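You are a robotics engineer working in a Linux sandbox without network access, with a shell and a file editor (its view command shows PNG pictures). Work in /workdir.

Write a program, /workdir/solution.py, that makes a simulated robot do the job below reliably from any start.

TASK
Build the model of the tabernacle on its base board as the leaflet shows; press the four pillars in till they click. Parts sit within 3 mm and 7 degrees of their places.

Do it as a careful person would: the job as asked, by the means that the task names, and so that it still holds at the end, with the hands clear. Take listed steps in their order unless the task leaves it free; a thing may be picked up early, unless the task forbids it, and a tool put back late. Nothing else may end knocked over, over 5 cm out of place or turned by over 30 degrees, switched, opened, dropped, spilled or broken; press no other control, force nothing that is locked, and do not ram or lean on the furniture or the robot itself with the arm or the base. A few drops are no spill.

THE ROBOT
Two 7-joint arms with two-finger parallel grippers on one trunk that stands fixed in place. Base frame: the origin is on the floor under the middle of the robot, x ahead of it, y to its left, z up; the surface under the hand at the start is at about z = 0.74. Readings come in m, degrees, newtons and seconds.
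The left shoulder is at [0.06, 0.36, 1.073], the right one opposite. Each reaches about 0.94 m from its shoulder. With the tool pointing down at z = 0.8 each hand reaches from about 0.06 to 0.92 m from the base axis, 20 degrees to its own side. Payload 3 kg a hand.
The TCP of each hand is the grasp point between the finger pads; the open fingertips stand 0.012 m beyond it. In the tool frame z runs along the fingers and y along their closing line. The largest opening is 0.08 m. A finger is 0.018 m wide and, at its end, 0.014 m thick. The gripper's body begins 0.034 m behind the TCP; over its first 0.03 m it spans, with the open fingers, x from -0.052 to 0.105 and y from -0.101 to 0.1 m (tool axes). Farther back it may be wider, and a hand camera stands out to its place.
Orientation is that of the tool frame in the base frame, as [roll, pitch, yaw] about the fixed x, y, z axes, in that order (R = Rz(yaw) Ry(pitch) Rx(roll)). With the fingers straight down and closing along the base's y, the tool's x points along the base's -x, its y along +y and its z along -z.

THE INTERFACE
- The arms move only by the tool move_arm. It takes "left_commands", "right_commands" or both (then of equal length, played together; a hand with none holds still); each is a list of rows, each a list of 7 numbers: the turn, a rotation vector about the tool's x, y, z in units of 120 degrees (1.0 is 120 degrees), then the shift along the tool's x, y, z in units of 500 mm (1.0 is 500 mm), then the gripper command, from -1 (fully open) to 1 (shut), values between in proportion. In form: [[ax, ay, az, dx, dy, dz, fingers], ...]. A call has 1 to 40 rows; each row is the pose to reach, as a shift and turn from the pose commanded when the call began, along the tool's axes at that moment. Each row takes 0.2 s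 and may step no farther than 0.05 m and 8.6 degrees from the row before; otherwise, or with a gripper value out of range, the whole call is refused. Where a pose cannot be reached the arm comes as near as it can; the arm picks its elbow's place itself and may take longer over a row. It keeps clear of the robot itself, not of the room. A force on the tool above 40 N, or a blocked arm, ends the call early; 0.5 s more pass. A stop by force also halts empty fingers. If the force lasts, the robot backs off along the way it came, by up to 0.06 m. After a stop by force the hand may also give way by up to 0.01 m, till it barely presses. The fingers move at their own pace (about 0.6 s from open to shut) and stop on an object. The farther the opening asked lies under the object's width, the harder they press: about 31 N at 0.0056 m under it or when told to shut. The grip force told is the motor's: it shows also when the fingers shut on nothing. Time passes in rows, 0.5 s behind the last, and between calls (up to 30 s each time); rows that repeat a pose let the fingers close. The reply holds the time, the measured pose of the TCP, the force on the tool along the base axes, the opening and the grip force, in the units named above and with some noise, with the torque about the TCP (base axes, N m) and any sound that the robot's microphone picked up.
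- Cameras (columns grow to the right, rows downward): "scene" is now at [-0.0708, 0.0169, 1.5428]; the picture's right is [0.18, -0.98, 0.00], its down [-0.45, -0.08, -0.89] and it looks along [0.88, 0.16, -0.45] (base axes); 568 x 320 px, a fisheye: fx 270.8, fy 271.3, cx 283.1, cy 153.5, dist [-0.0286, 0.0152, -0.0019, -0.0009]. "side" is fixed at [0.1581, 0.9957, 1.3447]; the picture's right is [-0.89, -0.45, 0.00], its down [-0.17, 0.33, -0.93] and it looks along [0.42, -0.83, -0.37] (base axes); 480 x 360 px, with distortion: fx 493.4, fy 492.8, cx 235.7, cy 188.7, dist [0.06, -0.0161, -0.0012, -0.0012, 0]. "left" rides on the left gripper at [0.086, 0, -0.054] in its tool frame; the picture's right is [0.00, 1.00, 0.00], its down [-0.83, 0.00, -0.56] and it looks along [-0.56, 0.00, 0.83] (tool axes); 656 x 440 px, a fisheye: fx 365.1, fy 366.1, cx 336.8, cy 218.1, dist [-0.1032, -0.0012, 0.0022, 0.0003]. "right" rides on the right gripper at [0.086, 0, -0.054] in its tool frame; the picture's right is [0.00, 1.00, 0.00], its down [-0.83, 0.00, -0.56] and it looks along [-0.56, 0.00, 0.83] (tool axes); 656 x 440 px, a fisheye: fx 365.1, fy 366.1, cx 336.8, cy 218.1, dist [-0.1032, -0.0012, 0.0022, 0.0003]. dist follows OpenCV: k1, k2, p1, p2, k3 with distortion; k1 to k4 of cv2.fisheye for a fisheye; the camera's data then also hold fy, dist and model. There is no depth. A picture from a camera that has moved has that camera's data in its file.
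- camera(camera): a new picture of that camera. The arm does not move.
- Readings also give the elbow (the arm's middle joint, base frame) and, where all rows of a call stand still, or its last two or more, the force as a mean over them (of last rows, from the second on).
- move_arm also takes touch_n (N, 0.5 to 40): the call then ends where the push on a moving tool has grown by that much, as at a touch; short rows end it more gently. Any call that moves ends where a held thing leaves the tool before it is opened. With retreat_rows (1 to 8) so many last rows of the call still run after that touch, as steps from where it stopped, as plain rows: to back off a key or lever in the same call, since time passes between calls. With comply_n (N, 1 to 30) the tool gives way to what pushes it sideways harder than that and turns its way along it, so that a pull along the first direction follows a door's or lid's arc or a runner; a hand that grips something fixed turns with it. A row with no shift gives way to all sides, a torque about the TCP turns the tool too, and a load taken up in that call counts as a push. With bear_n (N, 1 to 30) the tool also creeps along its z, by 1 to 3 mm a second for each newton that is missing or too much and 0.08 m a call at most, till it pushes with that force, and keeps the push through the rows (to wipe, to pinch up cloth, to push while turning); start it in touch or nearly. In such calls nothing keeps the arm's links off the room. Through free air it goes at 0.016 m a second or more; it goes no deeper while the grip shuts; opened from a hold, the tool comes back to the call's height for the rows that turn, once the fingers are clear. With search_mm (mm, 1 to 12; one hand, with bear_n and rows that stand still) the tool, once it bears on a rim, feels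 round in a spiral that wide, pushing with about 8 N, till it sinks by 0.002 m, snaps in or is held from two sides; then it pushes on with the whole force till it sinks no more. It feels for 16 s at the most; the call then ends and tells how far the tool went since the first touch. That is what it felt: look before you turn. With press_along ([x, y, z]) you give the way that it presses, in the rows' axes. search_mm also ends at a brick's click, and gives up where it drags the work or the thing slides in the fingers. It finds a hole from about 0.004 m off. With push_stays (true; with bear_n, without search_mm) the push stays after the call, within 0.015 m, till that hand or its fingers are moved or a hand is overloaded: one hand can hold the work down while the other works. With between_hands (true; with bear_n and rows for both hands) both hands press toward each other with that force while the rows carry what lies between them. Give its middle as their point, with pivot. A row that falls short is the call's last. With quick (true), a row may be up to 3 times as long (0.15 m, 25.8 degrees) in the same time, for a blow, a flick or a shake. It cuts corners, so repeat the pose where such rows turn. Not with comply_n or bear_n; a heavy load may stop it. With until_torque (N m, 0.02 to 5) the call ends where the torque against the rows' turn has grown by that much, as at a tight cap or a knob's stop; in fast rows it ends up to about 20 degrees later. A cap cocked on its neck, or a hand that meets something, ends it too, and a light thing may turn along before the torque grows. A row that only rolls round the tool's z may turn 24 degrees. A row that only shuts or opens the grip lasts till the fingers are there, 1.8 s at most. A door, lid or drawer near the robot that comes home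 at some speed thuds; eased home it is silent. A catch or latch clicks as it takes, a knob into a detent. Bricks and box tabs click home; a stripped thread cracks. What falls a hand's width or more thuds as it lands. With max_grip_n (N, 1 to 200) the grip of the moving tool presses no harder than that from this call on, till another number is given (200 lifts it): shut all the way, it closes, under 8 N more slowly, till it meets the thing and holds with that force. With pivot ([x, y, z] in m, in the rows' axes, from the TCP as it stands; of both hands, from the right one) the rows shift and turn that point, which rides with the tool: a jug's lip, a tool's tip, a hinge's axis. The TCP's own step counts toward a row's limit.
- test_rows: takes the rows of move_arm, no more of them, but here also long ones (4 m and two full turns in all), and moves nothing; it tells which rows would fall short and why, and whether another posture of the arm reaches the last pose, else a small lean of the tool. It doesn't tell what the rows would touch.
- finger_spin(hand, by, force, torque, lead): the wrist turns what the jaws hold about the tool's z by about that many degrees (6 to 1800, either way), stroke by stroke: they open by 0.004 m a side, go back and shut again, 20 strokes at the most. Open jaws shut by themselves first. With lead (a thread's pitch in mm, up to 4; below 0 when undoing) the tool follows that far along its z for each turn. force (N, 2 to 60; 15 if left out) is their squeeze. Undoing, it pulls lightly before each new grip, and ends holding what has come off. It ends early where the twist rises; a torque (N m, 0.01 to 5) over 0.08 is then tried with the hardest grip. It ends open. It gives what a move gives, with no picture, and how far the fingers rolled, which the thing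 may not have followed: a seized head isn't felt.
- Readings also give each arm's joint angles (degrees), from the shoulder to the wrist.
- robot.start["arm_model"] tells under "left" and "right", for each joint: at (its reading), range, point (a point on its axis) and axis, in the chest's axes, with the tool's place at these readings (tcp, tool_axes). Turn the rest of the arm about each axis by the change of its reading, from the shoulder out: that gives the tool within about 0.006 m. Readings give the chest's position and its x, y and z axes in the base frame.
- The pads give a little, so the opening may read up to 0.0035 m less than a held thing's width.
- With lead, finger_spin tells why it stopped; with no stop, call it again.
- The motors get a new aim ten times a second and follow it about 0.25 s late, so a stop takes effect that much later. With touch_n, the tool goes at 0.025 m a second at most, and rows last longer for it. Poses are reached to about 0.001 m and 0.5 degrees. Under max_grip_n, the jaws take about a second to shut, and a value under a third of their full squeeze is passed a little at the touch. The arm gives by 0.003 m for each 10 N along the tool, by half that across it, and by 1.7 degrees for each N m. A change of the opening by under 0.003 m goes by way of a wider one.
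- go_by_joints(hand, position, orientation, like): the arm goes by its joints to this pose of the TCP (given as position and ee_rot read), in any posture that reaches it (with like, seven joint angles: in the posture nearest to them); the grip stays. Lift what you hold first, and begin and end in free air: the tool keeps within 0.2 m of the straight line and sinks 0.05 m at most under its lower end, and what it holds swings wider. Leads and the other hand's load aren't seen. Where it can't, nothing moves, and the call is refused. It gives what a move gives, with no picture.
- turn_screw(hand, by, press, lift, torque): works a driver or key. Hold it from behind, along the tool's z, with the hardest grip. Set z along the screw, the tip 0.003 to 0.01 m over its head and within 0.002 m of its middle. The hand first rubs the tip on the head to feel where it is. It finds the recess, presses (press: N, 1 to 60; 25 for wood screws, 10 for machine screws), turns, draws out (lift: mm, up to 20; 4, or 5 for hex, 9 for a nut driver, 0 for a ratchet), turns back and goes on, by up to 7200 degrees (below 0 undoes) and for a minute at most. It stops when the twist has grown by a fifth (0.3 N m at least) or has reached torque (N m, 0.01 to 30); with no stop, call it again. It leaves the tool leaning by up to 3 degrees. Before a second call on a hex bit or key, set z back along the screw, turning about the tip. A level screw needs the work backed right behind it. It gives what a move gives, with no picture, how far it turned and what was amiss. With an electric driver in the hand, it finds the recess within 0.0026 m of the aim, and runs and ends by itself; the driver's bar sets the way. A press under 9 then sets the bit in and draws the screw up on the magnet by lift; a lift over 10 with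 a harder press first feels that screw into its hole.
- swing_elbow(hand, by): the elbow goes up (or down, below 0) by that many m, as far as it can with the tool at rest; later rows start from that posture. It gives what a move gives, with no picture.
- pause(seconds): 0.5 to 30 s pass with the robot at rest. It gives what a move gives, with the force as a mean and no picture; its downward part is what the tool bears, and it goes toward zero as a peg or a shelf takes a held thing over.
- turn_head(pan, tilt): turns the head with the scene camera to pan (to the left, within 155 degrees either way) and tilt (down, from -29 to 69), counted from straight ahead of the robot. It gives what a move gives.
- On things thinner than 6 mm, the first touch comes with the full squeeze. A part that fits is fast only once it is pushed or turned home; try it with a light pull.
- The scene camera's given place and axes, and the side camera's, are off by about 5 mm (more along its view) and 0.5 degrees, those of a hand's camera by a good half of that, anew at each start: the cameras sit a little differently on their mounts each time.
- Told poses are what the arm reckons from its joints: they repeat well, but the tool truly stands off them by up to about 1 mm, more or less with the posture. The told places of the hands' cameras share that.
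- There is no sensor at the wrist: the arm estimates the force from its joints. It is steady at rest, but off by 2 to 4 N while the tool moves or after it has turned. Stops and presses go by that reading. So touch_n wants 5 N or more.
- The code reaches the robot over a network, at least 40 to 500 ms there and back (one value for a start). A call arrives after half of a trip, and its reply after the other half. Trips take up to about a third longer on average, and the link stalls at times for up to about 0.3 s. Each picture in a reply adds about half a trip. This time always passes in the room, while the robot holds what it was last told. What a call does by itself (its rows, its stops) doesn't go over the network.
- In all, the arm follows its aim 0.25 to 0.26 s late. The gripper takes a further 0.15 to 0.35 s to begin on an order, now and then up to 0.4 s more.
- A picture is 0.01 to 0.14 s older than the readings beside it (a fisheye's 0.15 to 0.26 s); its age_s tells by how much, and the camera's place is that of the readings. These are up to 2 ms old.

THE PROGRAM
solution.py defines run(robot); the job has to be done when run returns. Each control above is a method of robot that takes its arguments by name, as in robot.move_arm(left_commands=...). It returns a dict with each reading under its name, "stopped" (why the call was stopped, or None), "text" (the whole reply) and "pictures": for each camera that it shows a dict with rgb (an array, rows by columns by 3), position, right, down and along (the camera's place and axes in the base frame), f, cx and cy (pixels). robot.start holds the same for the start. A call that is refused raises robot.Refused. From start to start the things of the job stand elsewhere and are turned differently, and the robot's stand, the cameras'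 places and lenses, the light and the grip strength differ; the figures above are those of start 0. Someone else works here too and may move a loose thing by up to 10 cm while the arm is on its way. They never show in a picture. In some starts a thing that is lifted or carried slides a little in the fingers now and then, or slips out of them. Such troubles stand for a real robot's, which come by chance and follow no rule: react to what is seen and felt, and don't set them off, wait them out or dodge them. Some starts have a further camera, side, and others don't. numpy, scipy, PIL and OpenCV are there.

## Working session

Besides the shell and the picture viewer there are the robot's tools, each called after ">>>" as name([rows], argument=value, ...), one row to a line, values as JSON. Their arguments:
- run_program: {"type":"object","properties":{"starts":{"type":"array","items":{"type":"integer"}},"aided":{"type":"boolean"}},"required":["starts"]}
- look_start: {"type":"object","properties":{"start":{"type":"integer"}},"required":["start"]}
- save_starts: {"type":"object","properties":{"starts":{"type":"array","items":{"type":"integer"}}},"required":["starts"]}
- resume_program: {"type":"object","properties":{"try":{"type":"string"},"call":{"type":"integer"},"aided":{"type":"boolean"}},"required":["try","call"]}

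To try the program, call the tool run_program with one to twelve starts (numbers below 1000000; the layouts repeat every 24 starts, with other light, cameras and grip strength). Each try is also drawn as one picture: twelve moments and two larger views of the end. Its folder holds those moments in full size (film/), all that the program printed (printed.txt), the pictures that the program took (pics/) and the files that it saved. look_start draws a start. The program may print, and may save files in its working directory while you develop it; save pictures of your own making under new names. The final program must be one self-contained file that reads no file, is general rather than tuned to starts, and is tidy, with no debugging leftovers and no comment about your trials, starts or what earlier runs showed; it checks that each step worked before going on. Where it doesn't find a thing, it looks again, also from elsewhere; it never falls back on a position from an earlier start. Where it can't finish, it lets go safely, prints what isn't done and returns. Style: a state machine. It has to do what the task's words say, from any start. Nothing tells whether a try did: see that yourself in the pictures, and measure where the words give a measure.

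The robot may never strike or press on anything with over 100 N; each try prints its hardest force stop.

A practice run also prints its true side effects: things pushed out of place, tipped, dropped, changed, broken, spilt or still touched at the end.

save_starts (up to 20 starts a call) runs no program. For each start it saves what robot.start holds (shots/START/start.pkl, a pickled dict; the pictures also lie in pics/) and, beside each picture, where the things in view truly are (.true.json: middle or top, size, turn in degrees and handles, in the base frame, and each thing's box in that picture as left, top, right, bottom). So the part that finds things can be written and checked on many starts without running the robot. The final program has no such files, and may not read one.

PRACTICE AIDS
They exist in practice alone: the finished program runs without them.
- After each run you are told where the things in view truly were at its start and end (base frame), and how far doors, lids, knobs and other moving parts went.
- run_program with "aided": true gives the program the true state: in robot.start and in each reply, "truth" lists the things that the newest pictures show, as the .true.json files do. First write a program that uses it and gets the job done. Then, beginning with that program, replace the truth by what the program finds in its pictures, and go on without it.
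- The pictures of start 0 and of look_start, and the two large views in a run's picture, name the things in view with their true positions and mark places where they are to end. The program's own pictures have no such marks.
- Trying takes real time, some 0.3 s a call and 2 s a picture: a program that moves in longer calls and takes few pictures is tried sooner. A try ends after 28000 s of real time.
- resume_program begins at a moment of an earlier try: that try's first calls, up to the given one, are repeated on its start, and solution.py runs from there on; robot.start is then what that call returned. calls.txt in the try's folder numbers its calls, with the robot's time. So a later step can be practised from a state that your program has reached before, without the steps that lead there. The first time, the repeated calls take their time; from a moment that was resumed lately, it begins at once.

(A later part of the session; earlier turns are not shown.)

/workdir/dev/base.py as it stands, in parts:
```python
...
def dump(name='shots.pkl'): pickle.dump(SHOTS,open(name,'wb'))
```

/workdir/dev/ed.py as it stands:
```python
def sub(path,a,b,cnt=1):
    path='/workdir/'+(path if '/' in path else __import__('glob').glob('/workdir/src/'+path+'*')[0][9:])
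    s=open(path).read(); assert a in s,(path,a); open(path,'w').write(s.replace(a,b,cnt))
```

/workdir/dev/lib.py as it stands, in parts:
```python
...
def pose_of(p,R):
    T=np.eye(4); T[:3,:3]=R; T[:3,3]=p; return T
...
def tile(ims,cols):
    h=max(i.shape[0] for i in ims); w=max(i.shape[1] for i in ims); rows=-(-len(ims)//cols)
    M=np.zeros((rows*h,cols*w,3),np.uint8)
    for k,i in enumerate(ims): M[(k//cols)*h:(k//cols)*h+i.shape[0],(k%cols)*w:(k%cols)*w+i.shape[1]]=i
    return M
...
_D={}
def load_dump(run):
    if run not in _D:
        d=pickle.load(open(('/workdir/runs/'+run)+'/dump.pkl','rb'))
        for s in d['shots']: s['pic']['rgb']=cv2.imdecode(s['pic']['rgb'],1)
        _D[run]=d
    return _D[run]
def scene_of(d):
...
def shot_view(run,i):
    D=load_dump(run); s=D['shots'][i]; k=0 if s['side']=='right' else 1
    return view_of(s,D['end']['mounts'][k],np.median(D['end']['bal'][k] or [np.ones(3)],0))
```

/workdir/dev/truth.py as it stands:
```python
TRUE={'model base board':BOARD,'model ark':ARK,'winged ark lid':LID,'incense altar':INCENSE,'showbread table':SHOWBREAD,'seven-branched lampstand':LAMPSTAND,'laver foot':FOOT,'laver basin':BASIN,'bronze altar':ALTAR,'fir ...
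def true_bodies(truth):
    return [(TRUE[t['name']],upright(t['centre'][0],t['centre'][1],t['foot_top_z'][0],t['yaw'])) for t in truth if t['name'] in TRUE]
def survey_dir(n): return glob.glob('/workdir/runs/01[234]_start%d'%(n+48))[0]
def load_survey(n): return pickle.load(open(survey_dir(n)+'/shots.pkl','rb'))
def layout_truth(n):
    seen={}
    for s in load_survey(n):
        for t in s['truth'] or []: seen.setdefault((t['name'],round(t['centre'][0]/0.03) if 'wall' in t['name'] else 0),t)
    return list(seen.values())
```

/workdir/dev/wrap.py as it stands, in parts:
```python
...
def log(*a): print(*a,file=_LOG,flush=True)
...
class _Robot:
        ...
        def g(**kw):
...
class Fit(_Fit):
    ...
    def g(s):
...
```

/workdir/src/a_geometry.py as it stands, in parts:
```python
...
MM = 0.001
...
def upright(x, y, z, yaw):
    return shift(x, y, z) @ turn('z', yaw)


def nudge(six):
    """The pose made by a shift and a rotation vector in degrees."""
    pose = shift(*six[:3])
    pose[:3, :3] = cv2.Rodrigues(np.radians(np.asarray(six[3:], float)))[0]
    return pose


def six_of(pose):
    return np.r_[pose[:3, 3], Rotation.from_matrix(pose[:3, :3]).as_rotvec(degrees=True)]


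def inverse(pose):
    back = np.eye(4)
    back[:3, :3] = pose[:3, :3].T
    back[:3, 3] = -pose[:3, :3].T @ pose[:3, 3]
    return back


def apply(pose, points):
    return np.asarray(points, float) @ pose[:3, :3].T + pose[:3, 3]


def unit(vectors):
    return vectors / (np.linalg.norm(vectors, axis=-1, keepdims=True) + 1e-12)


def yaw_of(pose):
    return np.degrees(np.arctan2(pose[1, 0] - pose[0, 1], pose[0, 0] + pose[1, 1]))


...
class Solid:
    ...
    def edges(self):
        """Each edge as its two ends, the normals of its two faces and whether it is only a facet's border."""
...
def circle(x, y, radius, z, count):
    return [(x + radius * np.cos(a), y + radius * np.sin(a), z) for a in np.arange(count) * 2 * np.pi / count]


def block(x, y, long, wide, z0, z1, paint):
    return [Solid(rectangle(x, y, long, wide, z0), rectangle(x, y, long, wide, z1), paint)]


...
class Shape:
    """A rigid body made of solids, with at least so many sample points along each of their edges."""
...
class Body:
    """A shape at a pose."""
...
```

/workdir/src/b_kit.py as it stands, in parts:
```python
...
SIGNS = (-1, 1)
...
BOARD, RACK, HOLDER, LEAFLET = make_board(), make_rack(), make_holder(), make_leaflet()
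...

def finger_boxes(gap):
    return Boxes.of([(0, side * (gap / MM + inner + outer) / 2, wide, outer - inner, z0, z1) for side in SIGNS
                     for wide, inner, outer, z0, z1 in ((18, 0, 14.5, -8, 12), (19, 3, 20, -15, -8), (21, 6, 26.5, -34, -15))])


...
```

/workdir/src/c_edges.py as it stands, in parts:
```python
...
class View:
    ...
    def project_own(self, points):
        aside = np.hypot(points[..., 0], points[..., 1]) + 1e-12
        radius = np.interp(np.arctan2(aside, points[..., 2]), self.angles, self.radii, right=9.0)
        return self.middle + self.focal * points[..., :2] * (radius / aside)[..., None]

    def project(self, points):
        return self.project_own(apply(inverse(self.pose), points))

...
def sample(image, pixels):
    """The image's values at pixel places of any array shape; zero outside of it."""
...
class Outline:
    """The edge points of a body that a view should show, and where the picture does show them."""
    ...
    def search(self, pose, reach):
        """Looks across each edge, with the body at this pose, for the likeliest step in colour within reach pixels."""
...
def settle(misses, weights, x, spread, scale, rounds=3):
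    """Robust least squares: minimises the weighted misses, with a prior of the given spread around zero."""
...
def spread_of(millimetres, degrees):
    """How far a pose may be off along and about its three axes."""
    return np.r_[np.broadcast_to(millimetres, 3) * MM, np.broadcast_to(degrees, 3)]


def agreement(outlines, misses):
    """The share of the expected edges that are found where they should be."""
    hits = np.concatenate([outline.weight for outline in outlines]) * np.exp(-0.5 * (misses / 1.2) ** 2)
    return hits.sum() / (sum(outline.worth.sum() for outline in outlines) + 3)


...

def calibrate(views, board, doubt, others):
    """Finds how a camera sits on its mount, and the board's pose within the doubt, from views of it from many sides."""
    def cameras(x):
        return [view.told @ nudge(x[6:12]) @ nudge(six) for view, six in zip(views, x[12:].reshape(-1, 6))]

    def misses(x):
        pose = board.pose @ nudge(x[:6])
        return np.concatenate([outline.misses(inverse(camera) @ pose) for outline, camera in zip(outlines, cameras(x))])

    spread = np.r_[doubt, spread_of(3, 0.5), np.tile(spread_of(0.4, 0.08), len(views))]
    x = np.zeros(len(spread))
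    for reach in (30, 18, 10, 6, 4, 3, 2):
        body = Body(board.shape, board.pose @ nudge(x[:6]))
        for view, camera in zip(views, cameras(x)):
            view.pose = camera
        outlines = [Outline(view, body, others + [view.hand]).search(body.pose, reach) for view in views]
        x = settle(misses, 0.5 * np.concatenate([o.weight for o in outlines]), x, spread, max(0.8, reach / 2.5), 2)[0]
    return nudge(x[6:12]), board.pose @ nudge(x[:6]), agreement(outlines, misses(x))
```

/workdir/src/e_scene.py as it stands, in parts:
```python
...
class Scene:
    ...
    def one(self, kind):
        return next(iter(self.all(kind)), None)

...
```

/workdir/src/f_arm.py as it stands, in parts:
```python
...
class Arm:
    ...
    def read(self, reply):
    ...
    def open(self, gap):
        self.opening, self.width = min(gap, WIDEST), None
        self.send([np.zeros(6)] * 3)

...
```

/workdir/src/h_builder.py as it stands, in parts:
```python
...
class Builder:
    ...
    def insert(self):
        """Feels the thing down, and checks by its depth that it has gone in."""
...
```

```bash
cd /workdir; cat > dev/t20.py <<'E'
import sys,re
import numpy as np
np.set_printoptions(precision=1,suppress=True,linewidth=200)
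for run in sys.argv[1:]:
    rows={}; side=None; cal=[]
    for l in open('runs/'+run+'/log.txt'):
        if '=>' in l: side=l.split()[1]
        if 'calibrate' in l and '[' in l: cal.append(re.sub(r'\s+',' ',l.strip()))
        m=re.match(r'\s+fit (.*) hand r2 q([\d.]+) \[(.*?)\] \[(.*?)\]',l)
        if m and float(m.group(2))>0.65: rows.setdefault(side,[]).append((m.group(1),np.array((m.group(3)+' '+m.group(4)).split(),float)))
    print(run,cal)
    for s,r in rows.items():
        for grp,f in (('furn',lambda n:'wall' not in n and n not in('pillar','red screen','purple veil')),('pillar',lambda n:n=='pillar'),('wall',lambda n:'wall' in n)):
            A=np.array([x for n,x in r if f(n)])
            if len(A): print('  ',s,grp,len(A),'med',np.median(A,0),'sd',A.std(0))
E
python3 dev/t20.py 023_start73 023_start80 023_start81 023_start82 023_start83 023_start74
```

```text
023_start73 ['calibrate 10 [ 0.3 -0.8 -5.7 0.3 0.3 -0.1] z 740.2 q 0.86', 'calibrate 9 [-1.2 1.5 -0.1 -0. -0.2 -0.1] z 740.3 q 0.82']
   right furn 19 med [-0.2  0.5 -0.2 -0.1  0.3  0. ] sd [0.6 0.4 0.3 0.2 0.8 0.2]
   right pillar 8 med [-0.2  0.1 -0.1 -0.1 -0.1  0. ] sd [0.4 0.4 0.2 0.1 0.3 0. ]
   right wall 3 med [ 0.   0.5  0.   0.2 -0.4  0.2] sd [0.2 0.  0.1 0.1 0.2 0. ]
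   left wall 9 med [ 0.1  0.1  0.   0.2 -0.3 -0.2] sd [0.2 0.3 0.2 0.2 0.4 0.1]
023_start80 ['calibrate 10 [ 1.5 0.2 1.6 -0.2 0.4 -0.1] z 741.0 q 0.87', 'calibrate 9 [ 1.2 0.2 -0.9 -0.3 -0.2 -0.1] z 740.8 q 0.83']
   right furn 18 med [-0.1  0.4 -0.2 -0.1  0.2  0. ] sd [0.3 0.3 0.3 0.2 0.5 0.3]
   right pillar 8 med [-0.2  0.3 -0.1  0.2 -0.3  0. ] sd [0.5 0.3 0.4 0.1 0.3 0. ]
   right wall 4 med [-0.1  0.5  0.   0.  -0.4  0.2] sd [0.2 0.3 0.1 0.  0.2 0.4]
   left wall 12 med [0.2 0.6 0.2 0.2 0.1 0.9] sd [0.6 0.3 0.2 0.2 0.5 0.6]
023_start81 ['calibrate 10 [ 0.3 -1. -3.6 -0.1 -0. 0.2] z 740.8 q 0.86', 'calibrate 9 [-0.5 -0.3 4.2 -0.1 0.2 0.1] z 740.7 q 0.80']
   right furn 22 med [-0.1  0.4 -0.3 -0.1 -0.1  0. ] sd [0.2 0.3 0.2 0.2 0.3 0.2]
   right pillar 8 med [-0.3  0.2 -0.2  0.2 -0.5  0. ] sd [0.2 0.3 0.1 0.1 0.4 0. ]
   right wall 6 med [-0.1  0.3  0.3  0.1  0.1  0.1] sd [0.3 0.2 0.2 0.2 0.5 0.1]
   left wall 14 med [ 0.  -0.2  0.   0.2  0.1  0.2] sd [0.2 0.3 0.1 0.1 0.3 0.5]
023_start82 ['calibrate 11 [ 2.5 0.9 2.5 -0.1 0.3 -0.3] z 740.7 q 0.87', 'calibrate 9 [ 4.4 1.3 -1.5 -0.1 0. -0.4] z 740.7 q 0.84']
   right furn 15 med [ 0.3  0.6  0.  -0.2 -0.1  0.1] sd [0.8 0.2 0.4 0.2 0.5 0.3]
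   right pillar 8 med [-0.2  0.4 -0.1  0.  -0.2  0. ] sd [0.3 0.4 0.2 0.2 0.2 0. ]
   right wall 2 med [ 0.   0.2  0.1 -0.3  0.1 -0.2] sd [0.2 0.1 0.2 0.2 0.2 0. ]
023_start83 ['calibrate 10 [-0.7 0.1 0.6 0.2 0.2 0. ] z 741.2 q 0.88', 'calibrate 9 [ 1.2 -1.7 -0.3 -0.4 0.1 0.1] z 741.2 q 0.85']
   right furn 18 med [-0.1  0.2 -0.2 -0.1  0.2  0. ] sd [0.4 0.2 0.1 0.2 0.4 0.3]
   right pillar 8 med [-0.1  0.3 -0.   0.3 -0.3  0. ] sd [0.5 0.3 0.3 0.1 0.2 0. ]
   right wall 2 med [-0.1  0.4 -0.1  0.1 -0.3  0.2] sd [0.2 0.1 0.1 0.1 0.2 0.2]
   left wall 12 med [ 0.2  0.4  0.1  0.6 -0.5  0.2] sd [0.2 0.5 0.  0.4 0.3 0.4]
023_start74 ['calibrate 9 [ 0.3 1.3 1.8 -0.5 -0.3 -0.1] z 740.8 q 0.87', 'calibrate 7 [ 1.8 2.4 2.7 -0.1 -0.1 0. ] z 740.8 q 0.82']
   right furn 17 med [ 0.1  0.5  0.  -0.2  0.2  0.1] sd [0.4 0.4 0.2 0.1 0.8 0.2]
   right pillar 8 med [-0.1  0.2  0.   0.1 -0.5  0. ] sd [0.2 0.6 0.2 0.4 0.1 0. ]
   right wall 8 med [ 0.   0.4  0.  -0.1 -0.6  0.2] sd [0.5 0.4 0.2 0.1 0.4 0.2]
   left wall 1 med [-0.5  0.3  0.   0.4 -0.3 -0.1] sd [0. 0. 0. 0. 0. 0.]
```

```bash
cd /workdir; cat > dev/t21.py <<'E'
# walls: true seat position in the true board frame; true in-hand position in told tool frame; board error (world)
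import sys; sys.path.insert(0,'dev')
from lib import *
np.set_printoptions(precision=1)
for run in sys.argv[1:]:
  D=load_dump(run); print(run); last=None
  for i,s in enumerate(D['shots']):
    st=D['shots'][i+1]['state'] if i+1<len(D['shots']) else D['end']
    if not st['move']: continue
    sc=scene_of(st); th=sc.things[st['move']['thing']]
    if 'wall' not in th.kind.name or s['tag'] not in('carry','align','check'): continue
    T=pose_of(s['p'],s['R']); P=T@st['held'] if st['held'] is not None else th.pose
    c=[t for t in s['truth'] if TRUE.get(t['name']) is th.kind]; b=[t for t in s['truth'] if t['name']=='model base board']
    if not c or not b: continue
    key=(st['move']['thing'],s['tag'])
    if key==last: continue
    last=key
    t=min(c,key=lambda t:np.linalg.norm(np.array(t['centre'])-P[:3,3])); b=b[0]; B=sc.one(BOARD).pose
    yb=b['yaw']; yb+=180*round((yaw_of(B)-yb)/180); TB=upright(*b['centre'][:2],0.74,yb)
    if s['tag']=='check': print('      seated true',apply(inverse(TB),t['centre'])*1e3); continue
    N=T@inverse(st['move']['grip']); R=TB[:3,:3].T
    print(' ',i,s['side'],s['tag'],th.kind.name,'nominal-true',R@(apply(N,th.kind.shape.centre)-t['centre'])*1e3,'est-true',R@(apply(P,th.kind.shape.centre)-t['centre'])*1e3,'board',R@(B[:3,3]-TB[:3,3])*1e3,'at goal',R@(apply(B,apply(inverse(B),st['move']['goal'][:3,3]))-apply(TB,apply(inverse(B),st['move']['goal'][:3,3])))*1e3, 'toolx',(R@T[:3,0]).round(1))
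E
export OMP_NUM_THREADS=1; python3 dev/t21.py 023_start83 023_start80 023_start73
```

```text
023_start83
      seated true [-300.9  -36.5   43. ]
  103 left carry short wall nominal-true [1.9 0.4 0.2] est-true [2.3 1.9 0.2] board [1.1 2.3 1.3] at goal [1.  1.9 1.3] toolx [-1.   0.  -0.1]
  104 left align short wall nominal-true [1.4 0.7 0.4] est-true [  1.9   2.  -12.8] board [1.4 1.9 1.5] at goal [1.3 1.6 1.4] toolx [-1.   0.  -0.1]
      seated true [-298.2  -86.5   43. ]
  108 right carry long wall nominal-true [0.3 0.4 0.7] est-true [-0.2 -0.2  0.9] board [ 0.6 -0.1  1.4] at goal [ 0.4 -0.2  1.4] toolx [ 1.   0.  -0.1]
  109 right align long wall nominal-true [0.7 0.4 1.5] est-true [ -0.1  -0.9 -12.1] board [ 0.5 -0.2  1.1] at goal [ 0.3 -0.2  1.1] toolx [ 1.   0.  -0.1]
      seated true [-299.4  -51.5   43. ]
  113 left carry end wall nominal-true [-0.3 -2.3  0.9] est-true [ 1.3 -1.8  0.8] board [1.4 2.2 1.5] at goal [1.4 1.7 1.4] toolx [-0.  1.  0.]
  114 left align end wall nominal-true [-0.4 -1.5  0.4] est-true [0.9 0.7 0.6] board [1.7 1.7 1.5] at goal [1.7 1.  1.2] toolx [ 0.  1. -0.]
      seated true [-300.6  -16.5   43. ]
  119 left carry short wall nominal-true [1.2 0.7 1.2] est-true [3.8 2.5 1.2] board [1.6 2.  1.4] at goal [1.8 1.5 1.2] toolx [-1. -0. -0.]
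  120 left align short wall nominal-true [1.2 0.7 1.1] est-true [  3.4   3.3 -12. ] board [1.9 2.2 1.4] at goal [2.  1.8 1.2] toolx [-1.   0.  -0.1]
      seated true [-301.9   19.5   43. ]
  124 left carry long wall nominal-true [1.1 0.7 2.7] est-true [0.8 2.1 2.6] board [1.2 2.3 1.4] at goal [1.3 2.3 1.4] toolx [-1. -0. -0.]
  125 left align long wall nominal-true [1.6 0.5 2.5] est-true [1.6 0.9 2.5] board [1.8 2.4 1.1] at goal [1.9 2.3 1.1] toolx [-1.  0.  0.]
023_start80
      seated true [-271. -124.   43.]
  99 right carry short wall nominal-true [0.9 0.6 1.3] est-true [0.2 0.5 1.2] board [ 0.8 -0.2  1. ] at goal [ 0.7 -0.9  1.3] toolx [ 1.   0.  -0.1]
  100 right align short wall nominal-true [1.4 1.1 0.5] est-true [  0.7   0.7 -12.4] board [ 0.7 -0.7  1.5] at goal [ 0.6 -1.3  1.8] toolx [ 1.   0.  -0.1]
      seated true [-268.  -89.   43.]
  104 right carry long wall nominal-true [0.8 0.9 1.1] est-true [0.8 0.1 1.1] board [ 0.9 -0.5  1.4] at goal [ 0.7 -0.6  1.4] toolx [ 1.  0. -0.]
  105 right align long wall nominal-true [0.8 0.7 0.9] est-true [  1.1  -0.7 -13. ] board [ 1.2 -0.6  1.1] at goal [ 1.  -0.7  1.2] toolx [1. 0. 0.]
      seated true [-266.  -54.   43.]
  109 left carry end wall nominal-true [0.1 0.9 1.4] est-true [0.7 1.7 0.9] board [0.6 1.1 0.8] at goal [0.6 0.2 1.2] toolx [-0.  1.  0.]
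  110 left align end wall nominal-true [-0.2  0.7  1.7] est-true [0.6 1.4 1.3] board [0.8 0.9 0.7] at goal [0.9 0.  1.1] toolx [-0.  1.  0.]
      seated true [-264.  -19.   43.]
  115 left carry short wall nominal-true [-1.2  0.7  1.1] est-true [0.3 2.1 0.9] board [-0.4  1.2  0.9] at goal [-0.1  0.5  1.2] toolx [-1. -0.  0.]
  116 left align short wall nominal-true [-1.3 -0.3  1.2] est-true [0.1 0.2 1.4] board [0.6 1.1 0.9] at goal [0.8 0.4 1.1] toolx [-1.  0.  0.]
      seated true [-261.   16.   43.]
  121 left carry long wall nominal-true [-0.9 -0.1  1.5] est-true [-0.6  1.2  1.5] board [-0.2  1.2  0.5] at goal [0.1 1.2 0.6] toolx [-1.  -0.  -0.1]
  122 left align long wall nominal-true [-0.9  0.4  1.6] est-true [-1.2  1.1  1.5] board [0.3 1.3 0.8] at goal [0.6 1.2 0.9] toolx [-1.  -0.  -0.1]
023_start73
      seated true [-287.  -10.   43.]
  97 right carry short wall nominal-true [0.1 0.1 0. ] est-true [-0.2 -0.4 -0.2] board [ 0.8 -0.7  0.6] at goal [ 0.5 -1.6  0.5] toolx [ 1.   0.  -0.1]
  98 right align short wall nominal-true [ 0.2 -0.2  0.5] est-true [ -0.2  -0.4 -12.6] board [ 1.1 -0.7  0.8] at goal [ 0.8 -1.4  0.6] toolx [ 1.   0.  -0.1]
      seated true [-300. -100.   43.]
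  102 right carry long wall nominal-true [1.  0.2 0.5] est-true [ 0.7 -0.2  0.5] board [ 1.2 -0.6  0.6] at goal [ 0.8 -0.7  0.6] toolx [1. 0. 0.]
  103 right align long wall nominal-true [ 1.1 -0.1  1.4] est-true [  0.5  -0.6 -11.5] board [ 0.8 -0.6  0.7] at goal [ 0.5 -0.6  0.7] toolx [1. 0. 0.]
      seated true [-294.  -65.   43.]
  107 left carry end wall nominal-true [0.5 2.4 1.3] est-true [0.1 2.9 1.3] board [0.2 1.  0.5] at goal [0.1 0.1 0.3] toolx [-0.  1.  0.]
  108 left align end wall nominal-true [0.8 2.7 1.5] est-true [0.6 2.3 1.6] board [0.5 1.7 0.6] at goal [0.5 0.8 0.4] toolx [ 0.  1. -0.]
      seated true [-290.  -30.   43.]
  113 left carry short wall nominal-true [-0.4  0.   0.2] est-true [-2.   2.2  0. ] board [0.2 1.4 0.5] at goal [0.4 0.8 0.4] toolx [-1. -0. -0.]
  114 left align short wall nominal-true [-0.6 -0.5  0.5] est-true [ -2.3   2.3 -12.8] board [-0.4  1.6  0.4] at goal [-0.3  1.2  0.4] toolx [-1.   0.   0.1]
      seated true [-285.    6.   43.]
  118 left carry long wall nominal-true [ 0.4 -0.2  1.8] est-true [-0.1  0.2  1.8] board [-0.   1.6  0.2] at goal [0.2 1.6 0.3] toolx [-1.  -0.  -0.1]
  119 left align long wall nominal-true [ 0.5 -0.1  2. ] est-true [0.5 0.7 2. ] board [ 0.   1.8 -0. ] at goal [0.2 1.8 0. ] toolx [-1.  -0.  -0.1]
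```

```bash
cd /workdir; cat > dev/x3.py <<'E'
import sys; sys.path.insert(0,'dev')
from lib import *
run='023_start83'; D=load_dump(run); ims=[]
for i in (8,10,19,122):
    v=shot_view(run,i); s=D['shots'][i]; print(i,s['side'],s['gap'])
    im=np.clip(v.rgb*1.3,0,255).astype(np.uint8)[250:440,:,::-1]
    ims.append(cv2.resize(im,None,fx=2,fy=2,interpolation=cv2.INTER_CUBIC))
cv2.imwrite('v/m.png',tile(ims,1))
E
python3 dev/x3.py
```

```text
8 right 0.08
10 right 0.08
19 left 0.08
122 left 0.0186
```

View /workdir/v/m.png

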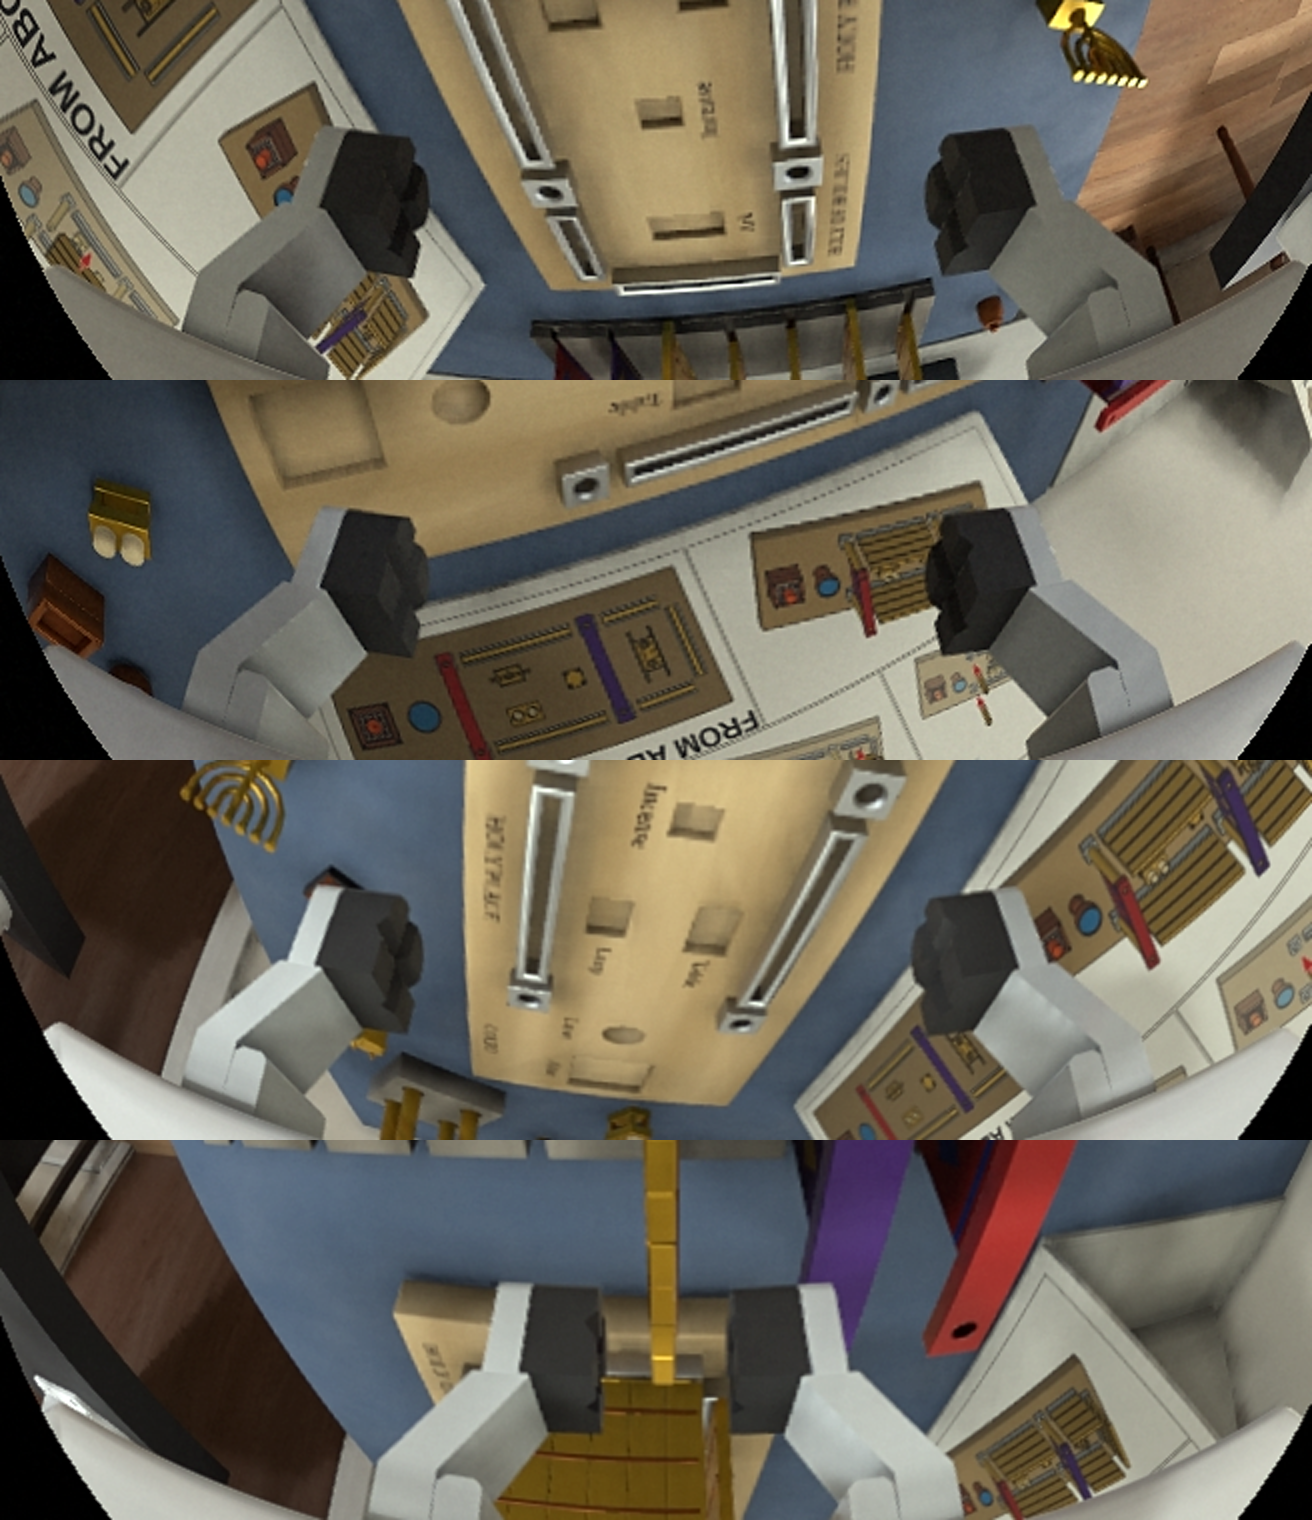

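```bash
cd /workdir; cat > dev/x4.py <<'E'
import sys; sys.path.insert(0,'dev')
from lib import *
def finger(b0=0.5,b1=10,b2=14,c0=-8,c1=12,a=9,gap=80):
    S=[]
    for s in SIGNS:
        S+=block(0,s*(gap/2+(b0+b1)/2),2*a,b1-b0,c0,c1,'hole')+block(0,s*(gap/2+(b1+b2)/2),2*a,b2-b1,c0,c1,'silver')
    return Shape(S,0.7*MM)
if __name__=='__main__':
  ims=[]
  for run,i in (('023_start83',10),('023_start83',19),('023_start81',10),('023_start81',19)):
    v=shot_view(run,i); sh=finger(); row=[]
    px=v.project(apply(v.tool,sh.points[sh.points[:,0]>0.0089]))
    for x0 in (130,440):
        im=cv2.resize(np.clip(v.rgb*1.5,0,255).astype(np.uint8)[305:400,x0:x0+100,::-1],None,fx=4.5,fy=4.5,interpolation=cv2.INTER_CUBIC)
        for p in px: cv2.circle(im,tuple(int(round(q*16)) for q in (p-[x0,305]+0.5)*4.5-0.5),20,(0,255,0),-1,cv2.LINE_AA,4)
        ims.append(im)
  cv2.imwrite('v/m.png',tile(ims,4))
E
python3 dev/x4.py
```

```text
(no output)
```

View /workdir/v/m.png

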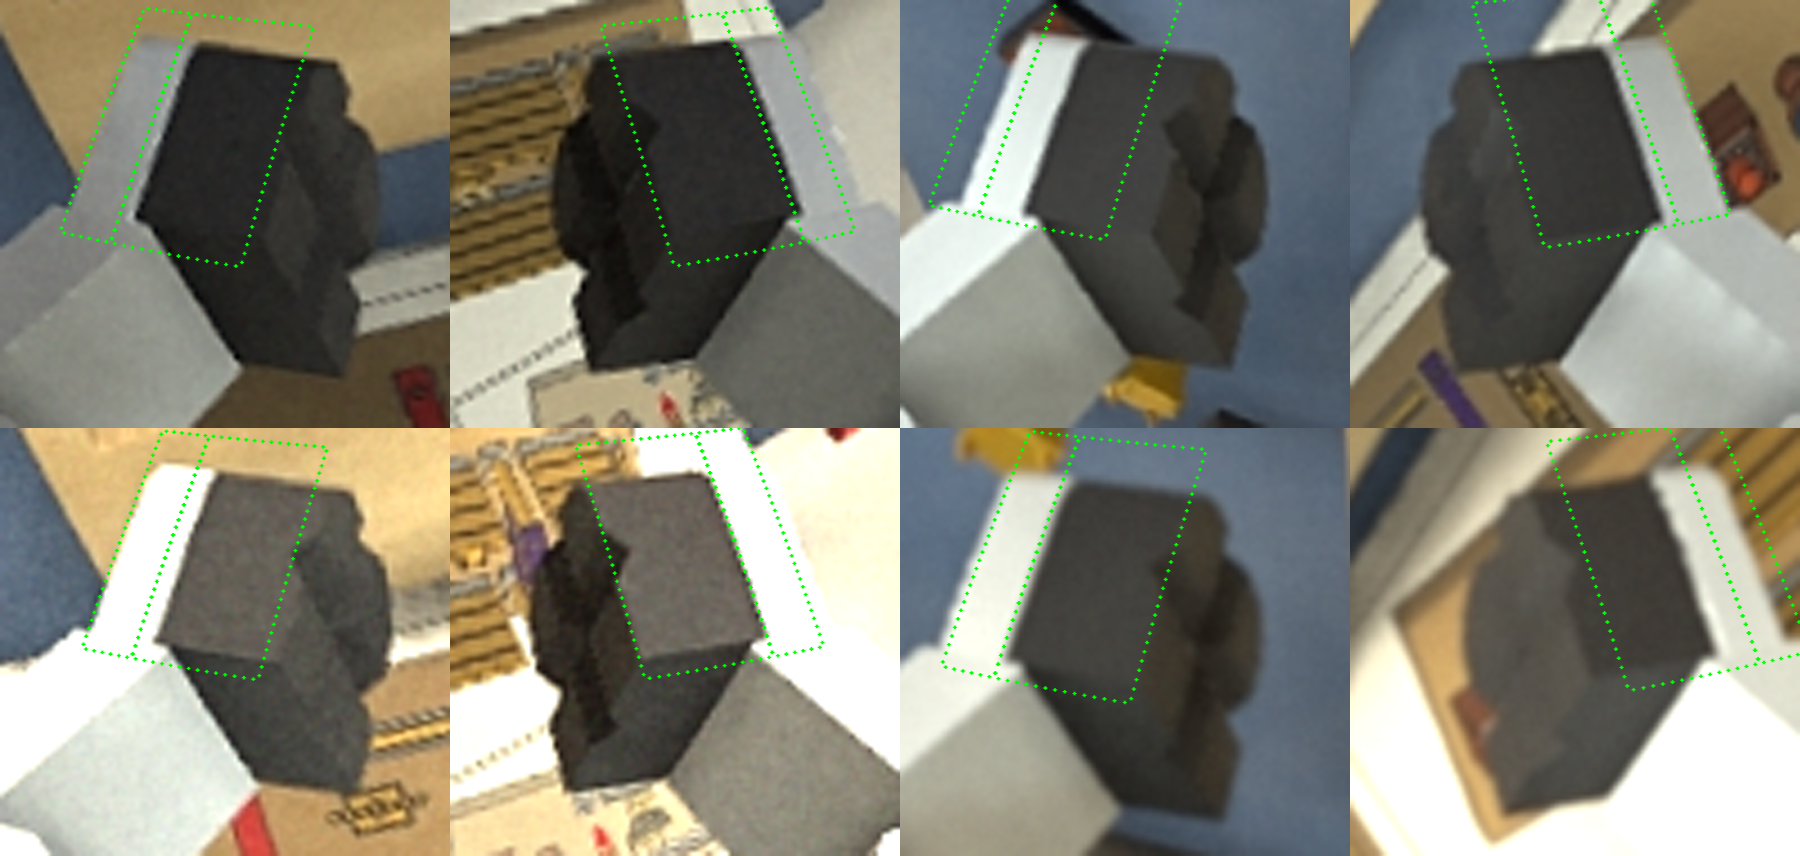

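```bash
cd /workdir; cat > dev/x5.py <<'E'
import sys; sys.path.insert(0,'dev')
from lib import *
from scipy.optimize import least_squares
def lines(b1,b3,c0,a=9):
    P=[];T=[];N=[]
    for s in SIGNS:
        for z in np.linspace(-4,7,12): P.append((a,s*(40+b1),z)); T.append((0,0,1)); N.append((0,s,0))
        for x in np.linspace(-6,6,12): P.append((x,s*(40+b3),c0)); T.append((1,0,0)); N.append((0,s,-0.5))
    return np.array(P)*MM,np.array(T,float),np.array(N,float)
def measure(vs,dims):
    v=vs[0]; P,T,N=lines(*dims); W=apply(v.tool,P); px=v.project(W); al=unit(v.project(apply(v.tool,P+T*MM))-px); ac=al@np.array([[0,1.],[-1,0]])
    ac*=np.sign(np.sum(ac*(v.project(apply(v.tool,P+N*MM))-px),1))[:,None]
    steps=np.arange(-14,14.1,0.25); im=np.mean([x.rgb.mean(2) for x in vs],0).astype(np.float32)
    prof=sample(im,px[:,None]+steps[:,None]*ac[:,None]); g=prof[:,8:]-prof[:,:-8]; k=g.argmax(1).clip(1,g.shape[1]-2); r=np.arange(len(k))
    a,b,c=(g[r,k+j] for j in(-1,0,1)); off=steps[4:-4][k]+0.25*(a-c)/(2*(a-2*b+c))
    return px+off[:,None]*ac,ac
cams=[]
for run in sorted(glob.glob('runs/023_*'))+sorted(glob.glob('runs/018_*')):
    run=run[5:]; D=load_dump(run)
    for side in('right','left'):
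        vs=[shot_view(run,i) for i,s in enumerate(D['shots'][:30]) if s['side']==side and s['tag']=='calibrate']
        if not vs: continue
        f,ac=measure(vs,(9.5,8.5,-7)); v=vs[0]
        cams.append((run,side,v,f,ac,inverse(v.tool)@v.pose,inverse(v.tool)@v.told))
    _D.clear()
def res(x,base,sd):
    P,_,_=lines(*x[:3]); out=[]
    for c,t in zip(cams,x[3:].reshape(-1,3)):
        C=c[5].copy(); C[:3,3]=c[base][:3,3]+t*MM
        out.append(np.sum((c[2].project_own(apply(inverse(C),P))-c[3])*c[4],1)); out.append(t/sd*0.3)
    return np.concatenate(out)
for base,sd in((5,1.0),(6,2.5)):
    r=least_squares(res,np.r_[9.5,8.5,-7,np.zeros(3*len(cams))],args=(base,sd),loss='soft_l1',f_scale=0.5)
    t=r.x[3:].reshape(-1,3); print('dims',r.x[:3],'rms',np.median(np.abs(r.fun)))
    for s in('right','left'):
        m=np.array([c[1]==s for c in cams]); print(s,t[m].mean(0),t[m].std(0))
    if base==5:
        for c,tt,f in zip(cams,t,r.fun.reshape(len(cams),-1)): print(c[0][4:],c[1],tt.round(1),f[:48].reshape(4,12).mean(1).round(1),f[:48].std().round(2))
E
export OMP_NUM_THREADS=1; python3 dev/x5.py
```

```text
Traceback (most recent call last):
  File "/workdir/dev/x5.py", line 25, in <module>
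    _D.clear()
    ^^
NameError: name '_D' is not defined. Did you mean: 'D'?
```

```bash
cd /workdir; sed -i 's/    _D.clear()//' dev/x5.py; export OMP_NUM_THREADS=1; time python3 dev/x5.py
```

```text
dims [ 9.587  9.204 -5.016] rms 0.1240942110366213
right [ 0.342 -0.412  0.28 ] [0.257 0.521 0.493]
left [-0.439 -0.056 -0.45 ] [1.083 1.176 0.828]
start72 right [ 0.3 -0.8 -0.3] [-0.1  0.1  0.1 -0.1] 0.17
start72 left [-1.2  0.6  0.5] [-0.1  0.2  0.1 -0.1] 0.23
start73 right [ 0.4 -1.2  0.3] [-0.  0.  0. -0.] 0.14
start73 left [-1.3  1.  -0.6] [-0.1  0.4  0.1 -0.1] 0.53
start74 right [ 0.4 -0.9  1.1] [-0.1  0.1  0.1 -0.1] 0.18
start74 left [-1.6  0.4 -0.7] [ 0.2  0.4  0.1 -0.2] 0.75
start75 right [0.5 0.3 0.1] [-0.1  0.2  0.1 -0.2] 0.21
start75 left [-0.  -1.4  0.3] [-0.1  0.1  0.1 -0.1] 0.16
start77 right [ 0.6 -0.8  0.7] [-0.1  0.1  0.1 -0.1] 0.2
start77 left [-1.1 -0.1 -0.9] [ 0.1  0.2  0.1 -0.2] 0.65
start79 right [ 0.7 -1.1 -0.2] [-0.  0.  0. -0.] 0.13
start79 left [-1.5 -0.3 -2.1] [0.9 0.4 0.5 0.3] 1.75
start80 right [ 0.4 -0.2  0.4] [ 0.1 -0.1 -0.1  0.1] 0.15
start80 left [-1.3 -0.4  0.4] [ 0. -0. -0.  0.] 0.14
start81 right [0.4 0.3 1.1] [ 0. -0. -0.  0.] 0.13
start81 left [ 0.3 -1.8  0.3] [-0.   0.1  0.1 -0.1] 0.16
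start82 right [0.4 0.2 0.3] [ 0.  -0.1 -0.1  0.1] 0.19
start82 left [ 0.6 -1.4  0.5] [ 0.1 -0.1 -0.1  0.1] 0.13
start83 right [ 0.4 -0.5  0.7] [-0.  0.  0. -0.] 0.11
start83 left [-1.8 -0.7 -1.3] [0.4 0.2 0.5 0.3] 1.3
start1 right [ 0.7 -0.5  0.9] [-0.1  0.1  0.1 -0.1] 0.17
start1 left [-1.3 -1.2 -0.7] [ 0.3 -0.  -0.   0.5] 0.94
start11 right [ 0.4 -0.8 -0.2] [-0.1  0.1  0.1 -0.1] 0.18
start11 left [-0.5  1.8 -0.4] [ 0.   0.2 -0.   0. ] 0.42
start12 right [-0.2 -0.7  0.1] [-0.  0.  0. -0.] 0.16
start12 left [0.3 1.5 0.2] [-0.  0.  0. -0.] 0.14
start15 right [-0.2  0.1 -0.5] [-0.   0.1  0.1 -0.1] 0.17
start15 left [ 2.2  1.1 -1.8] [ 0.1 -0.1 -0.1  0.1] 0.2
start2 right [ 0.2 -0.5 -0.4] [-0.1  0.1  0.1 -0.1] 0.17
start2 left [ 0.7  1.5 -1.2] [-0.1  0.1  0.  -0.1] 0.27
start4 right [0.1 0.4 0.3] [-0.  0.  0. -0.] 0.14
start4 left [ 0.5 -1.5  0.3] [-0.2  0.2  0.2 -0.2] 0.26
dims [ 9.367  8.939 -5.388] rms 0.12349070811478592
right [ 0.946  0.465 -0.793] [2.248 1.521 2.611]
left [-1.329  0.852 -0.163] [2.245 1.637 1.858]
real	0m20.233s
user	0m18.298s
sys	0m1.872s
```

```bash
cd /workdir; python3 - <<'E'
import sys; sys.path.insert(0,'dev')
from ed import sub
s=open('src/c_edges.py').read()
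i=s.index('def calibrate(')
s=s[:i]+'''def pad_edges(view, picture, reach):
    """Where the picture shows the open fingers' dark pads meet their light backs, and the directions across those edges."""
    pixels, along, outward = (view.project(apply(view.tool, PAD_EDGES + offset * MM)) for offset in (0, PAD_ALONG, PAD_OUTWARD))
    across = unit(along - pixels) @ np.array([[0.0, 1.0], [-1.0, 0.0]])
    across *= np.sign(np.sum(across * (outward - pixels), 1))[:, None]
    steps = np.arange(-reach, reach + 0.1, 0.2)
    line = pixels[:, None] + steps[:, None] * across[:, None]
    rise = sample(picture, line + across[:, None]) - sample(picture, line - across[:, None])
    return line[np.arange(len(line)), rise.argmax(1)], across


def calibrate(views, board, doubt, others):
    """Finds how a camera sits on its hand, and the board's pose within the doubt.

    Views of the board from many sides tell how the camera is turned, and the open fingers in them where it is.
    """
    def cameras(x):
        return [view.told @ nudge(x[6:12]) @ nudge(six) for view, six in zip(views, x[12:].reshape(-1, 6))]

    def misses(x):
        pose = board.pose @ nudge(x[:6])
        pads = views[0].project_own(apply(inverse(views[0].told @ nudge(x[6:12])) @ views[0].tool, PAD_EDGES))
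        return np.concatenate([outline.misses(inverse(camera) @ pose) for outline, camera in zip(outlines, cameras(x))]
                              + [np.sum((pads - found) * across, 1)])

    spread = np.r_[doubt, spread_of(3, 0.5), np.tile(spread_of(0.5, 0.08), len(views))]
    x, picture = np.zeros(len(spread)), np.mean([view.rgb for view in views], (0, 3))
    for reach in (30, 18, 10, 6, 4, 3, 2):
        body = Body(board.shape, board.pose @ nudge(x[:6]))
        views[0].pose = views[0].told @ nudge(x[6:12])
        found, across = pad_edges(views[0], picture, max(reach, 8))
        for view, camera in zip(views, cameras(x)):
            view.pose = camera
        outlines = [Outline(view, body, others + [view.hand]).search(body.pose, reach) for view in views]
        weights = np.concatenate([outline.weight for outline in outlines] + [np.ones(len(found))])
        x = settle(misses, 0.5 * weights, x, spread, max(0.8, reach / 2.5), 2)[0]
    on_board, on_pads = np.split(misses(x), [-len(found)])
    return nudge(x[6:12]), board.pose @ nudge(x[:6]), min(agreement(outlines, on_board), np.mean(np.abs(on_pads) < 1))
'''
open('src/c_edges.py','w').write(s)
sub('b','''

def finger_boxes(gap):''','''PAD_EDGES = np.array([point for side in SIGNS for k in np.linspace(-5, 5, 12)
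                      for point in ((9, side * 49.6, 2 + k), (k, side * 49.2, -5))]) * MM
PAD_ALONG, PAD_OUTWARD = np.tile([(0, 0, 1), (1, 0, 0)], (24, 1)), np.sign(PAD_EDGES) * (0, 1, 0)


def finger_boxes(gap):''')
E
cat > dev/t22.py <<'E'
# recalibrate offline from dumps -> dev/mounts.pkl
import sys; sys.path.insert(0,'dev')
from lib import *
out={}
for run in sys.argv[1:]:
    D=load_dump(run); sc=scene_of(D['ckpt'][min(D['ckpt'])]); B=sc.one(BOARD); ms=[]
    for k,(side,doubt) in enumerate((('right',spread_of((8,8,2),(0.1,0.1,2))),('left',spread_of((2,2,1.5),(0.1,0.1,0.2))))):
        point=B.pose[:3,3]+(-0.015,(-0.02,0.1)[k],0.019)
        vs=[shot_view(run,i) for i,s in enumerate(D['shots'][:45]) if s['side']==side and s['tag'] in('calibrate','survey')]
        vs=[v for v in vs if np.linalg.norm(v.eye-point)<0.4][-11:]
        m,P,q=calibrate(vs,B.body,doubt,[sc.table]); ms.append(m); f=np.array([1e3]*3+[1]*3)
        print(run[4:],side,len(vs),'q %.2f'%q,(six_of(m)*f).round(2),'change',(six_of(inverse(D['end']['mounts'][k])@m)*f).round(2),'board',((P-B.pose)[:3,3]*1e3).round(1))
    out[run]=ms
pickle.dump(out,open('dev/mounts.pkl','wb'))
E
export OMP_NUM_THREADS=1; time python3 dev/t22.py 023_start{72,73,74,75,77,79,80,81,82,83}
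```

```text
start72 right 10 q 0.87 [ 1.23  0.8  -0.9   0.07  0.18  0.01] change [ 0.39  0.11 -0.12  0.01 -0.02 -0.04] board [-1.4 -0.3  0.3]
start72 left 9 q 0.50 [-0.12  0.32  0.19 -0.17 -0.1  -0.25] change [ 0.22 -0.49  0.99 -0.01 -0.01  0.01] board [ 0.2 -0.1 -1. ]
start73 right 10 q 0.86 [ 0.51 -0.68 -5.59  0.24  0.3  -0.01] change [ 0.25  0.07  0.09 -0.01 -0.02  0.07] board [-1.9 -0.4 -0.1]
start73 left 9 q 0.50 [-1.49  1.47  0.01 -0.04 -0.15 -0.1 ] change [-0.33 -0.06  0.15 -0.01  0.03 -0.04] board [ 0.3 -0.  -0.1]
start74 right 9 q 0.50 [ 0.05  1.11  2.33 -0.53 -0.27 -0.07] change [-0.21 -0.21  0.55  0.02  0.02  0.  ] board [-2.6  0.5 -0.6]
start74 left 7 q 0.50 [ 1.25  2.76  2.14 -0.09  0.01 -0.06] change [-0.59  0.34 -0.51 -0.01  0.07 -0.1 ] board [0.2 0.1 0.7]
start75 right 10 q 0.87 [ 1.21  1.47 -0.91  0.19 -0.1  -0.06] change [-0.5  -0.01 -0.07  0.    0.03 -0.07] board [0.6 1.7 0.1]
start75 left 8 q 0.25 [ 0.76 -0.99 -0.12  0.25  0.08 -0.05] change [-0.5   0.39 -0.49  0.01  0.04 -0.04] board [ 0.  -0.1  0.6]
start77 right 11 q 0.87 [ 4.08 -0.17  0.71  0.02  0.39  0.23] change [ 0.04  0.16  0.01  0.01 -0.01 -0.  ] board [-2.1  0.6  0. ]
start77 left 7 q 0.50 [-1.9   4.11 -1.01  0.15  0.05 -0.13] change [-0.14 -0.09  0.15 -0.    0.02 -0.03] board [ 0.2 -0.1 -0.1]
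start79 right 11 q 0.85 [-0.77  0.05 -1.61 -0.16  0.21 -0.01] change [ 0.04  0.1   0.07  0.02 -0.    0.04] board [-2.5  0.7 -0.2]
start79 left 9 q 0.50 [ 3.14  0.41  3.45  0.1   0.34 -0.08] change [-0.08  0.54 -1.01  0.01  0.01 -0.06] board [-0.1  0.1  1.1]
start80 right 10 q 0.87 [ 1.02  0.17  1.63 -0.17  0.47 -0.11] change [-0.49 -0.06  0.03  0.01  0.04  0.  ] board [-0.9 -0.4  0.2]
start80 left 9 q 0.38 [ 1.33 -0.4   0.2  -0.29 -0.18 -0.01] change [ 0.17 -0.62  1.07 -0.01 -0.01  0.04] board [ 0.1 -0.  -1.3]
start81 right 10 q 0.58 [-0.1  -1.54 -2.93 -0.14 -0.02  0.13] change [-0.45 -0.52  0.63 -0.04  0.02 -0.02] board [ 1.   3.2 -0.6]
start81 left 9 q 0.25 [ 0.16 -0.88  4.82 -0.16  0.18  0.19] change [ 0.62 -0.61  0.62 -0.03 -0.07  0.06] board [-0.1 -0.1 -0.8]
start82 right 11 q 0.50 [ 2.09  0.67  2.8  -0.07  0.27 -0.34] change [-0.45 -0.21  0.34 -0.01  0.02 -0.05] board [ 1.3  1.4 -0.4]
start82 left 9 q 0.25 [ 4.87  1.06 -1.34 -0.11 -0.02 -0.34] change [ 0.5  -0.19  0.19 -0.   -0.05  0.04] board [-0.2 -0.1 -0.2]
start83 right 10 q 0.88 [-0.77  0.08  0.82  0.14  0.16  0.08] change [-0.09 -0.07  0.26 -0.01 -0.    0.03] board [-2.   1.3 -0.3]
start83 left 9 q 0.31 [ 1.35 -1.29 -0.87 -0.36  0.11  0.04] change [ 0.18  0.39 -0.53  0.01 -0.   -0.04] board [0.1 0.  0.7]
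real	1m24.116s
user	1m23.491s
sys	0m1.456s
```

```bash
cd /workdir; cat > dev/x6.py <<'E'
import sys; sys.path.insert(0,'dev')
from lib import *
import lib
run='023_start83'; D=load_dump(run); sc=scene_of(D['ckpt'][min(D['ckpt'])]); B=sc.one(BOARD)
side='left'; point=B.pose[:3,3]+(-0.015,0.1,0.019)
vs=[shot_view(run,i) for i,s in enumerate(D['shots'][:45]) if s['side']==side and s['tag'] in('calibrate','survey')]
vs=[v for v in vs if np.linalg.norm(v.eye-point)<0.4][-11:]
for v in vs: print((six_of(inverse(v.tool)@v.told)*[1e3,1e3,1e3,1,1,1]).round(2))
old=lib.settle
def st(misses,w,x,*a):
    print('before',misses(x)[-48:].reshape(2,12,2).transpose(0,2,1).reshape(4,12).round(0)[:,::3].tolist())
    r=old(misses,w,x,*a); print('  after',np.median(misses(r[0])[-48:].reshape(2,12,2),1).round(1).ravel(),r[0][6:9]*1e3,r[0][9:12]); return r
lib.settle=st
calibrate(vs,B.body,spread_of((2,2,1.5),(0.1,0.1,0.2)),[sc.table])
E
python3 dev/x6.py
```

```text
[ 84.82  -1.59 -54.8  -26.79 -26.89  87.  ]
[ 87.57   1.88 -53.84 -26.84 -26.75  87.01]
[ 87.71   1.44 -53.44 -26.85 -26.76  86.98]
[ 88.28   0.56 -53.51 -26.74 -26.68  87.06]
[ 87.08  -2.07 -54.48 -26.74 -26.84  87.01]
[ 84.63  -1.62 -54.12 -26.81 -26.81  86.97]
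[ 84.88  -1.96 -53.8  -26.81 -26.88  86.98]
[ 84.77  -1.88 -55.1  -26.76 -26.9   87.04]
[ 84.14   1.08 -54.75 -26.91 -26.83  87.06]
before [[-3.0, -3.0, -2.0, -3.0], [-6.0, -6.0, -6.0, -7.0], [14.0, 13.0, 14.0, 13.0], [5.0, 6.0, 5.0, 4.0]]
  after [ 0.3 -0.5  1.4  0.4] [ 2.912 -3.225 -0.854] [-0.565 -0.062  0.135]
before [[0.0, 0.0, 0.0, 1.0], [-1.0, -0.0, -1.0, -0.0], [1.0, 1.0, 2.0, 1.0], [0.0, 0.0, 0.0, 0.0]]
  after [ 0.5 -0.5  1.5  0.3] [ 2.94  -3.16  -0.836] [-0.545 -0.061  0.117]
before [[0.0, 1.0, 0.0, 1.0], [-1.0, -1.0, -0.0, -0.0], [1.0, 1.0, 2.0, 1.0], [0.0, 0.0, 0.0, 0.0]]
  after [ 0.4 -0.5  1.8  0.3] [ 2.821 -3.035 -0.826] [-0.516 -0.03   0.128]
before [[0.0, 1.0, 0.0, 1.0], [-1.0, -1.0, -1.0, -1.0], [2.0, 1.0, 2.0, 2.0], [0.0, 0.0, 0.0, 1.0]]
  after [ 0.5 -1.1  3.2  0.7] [ 2.501 -2.568 -0.666] [-0.452  0.028  0.16 ]
before [[1.0, 0.0, 0.0, 1.0], [-1.0, -1.0, -1.0, -1.0], [3.0, 3.0, 3.0, 4.0], [1.0, 1.0, 1.0, 1.0]]
  after [ 0.2 -2.5  5.8  1.5] [ 1.796 -1.853 -0.531] [-0.395  0.091  0.115]
before [[0.0, 0.0, 0.0, 0.0], [-2.0, -2.0, -2.0, -3.0], [6.0, 6.0, 6.0, 6.0], [1.0, 1.0, 2.0, 2.0]]
  after [-0.4 -4.1  6.9  1.1] [ 1.409 -1.351 -0.861] [-0.371  0.112  0.044]
before [[-0.0, -1.0, 0.0, -0.0], [-4.0, -4.0, -4.0, -4.0], [7.0, 7.0, 7.0, 7.0], [1.0, 1.0, 1.0, 1.0]]
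  after [-0.4 -4.2  7.3  1.4] [ 1.33  -1.338 -0.78 ] [-0.362  0.106  0.041]
```

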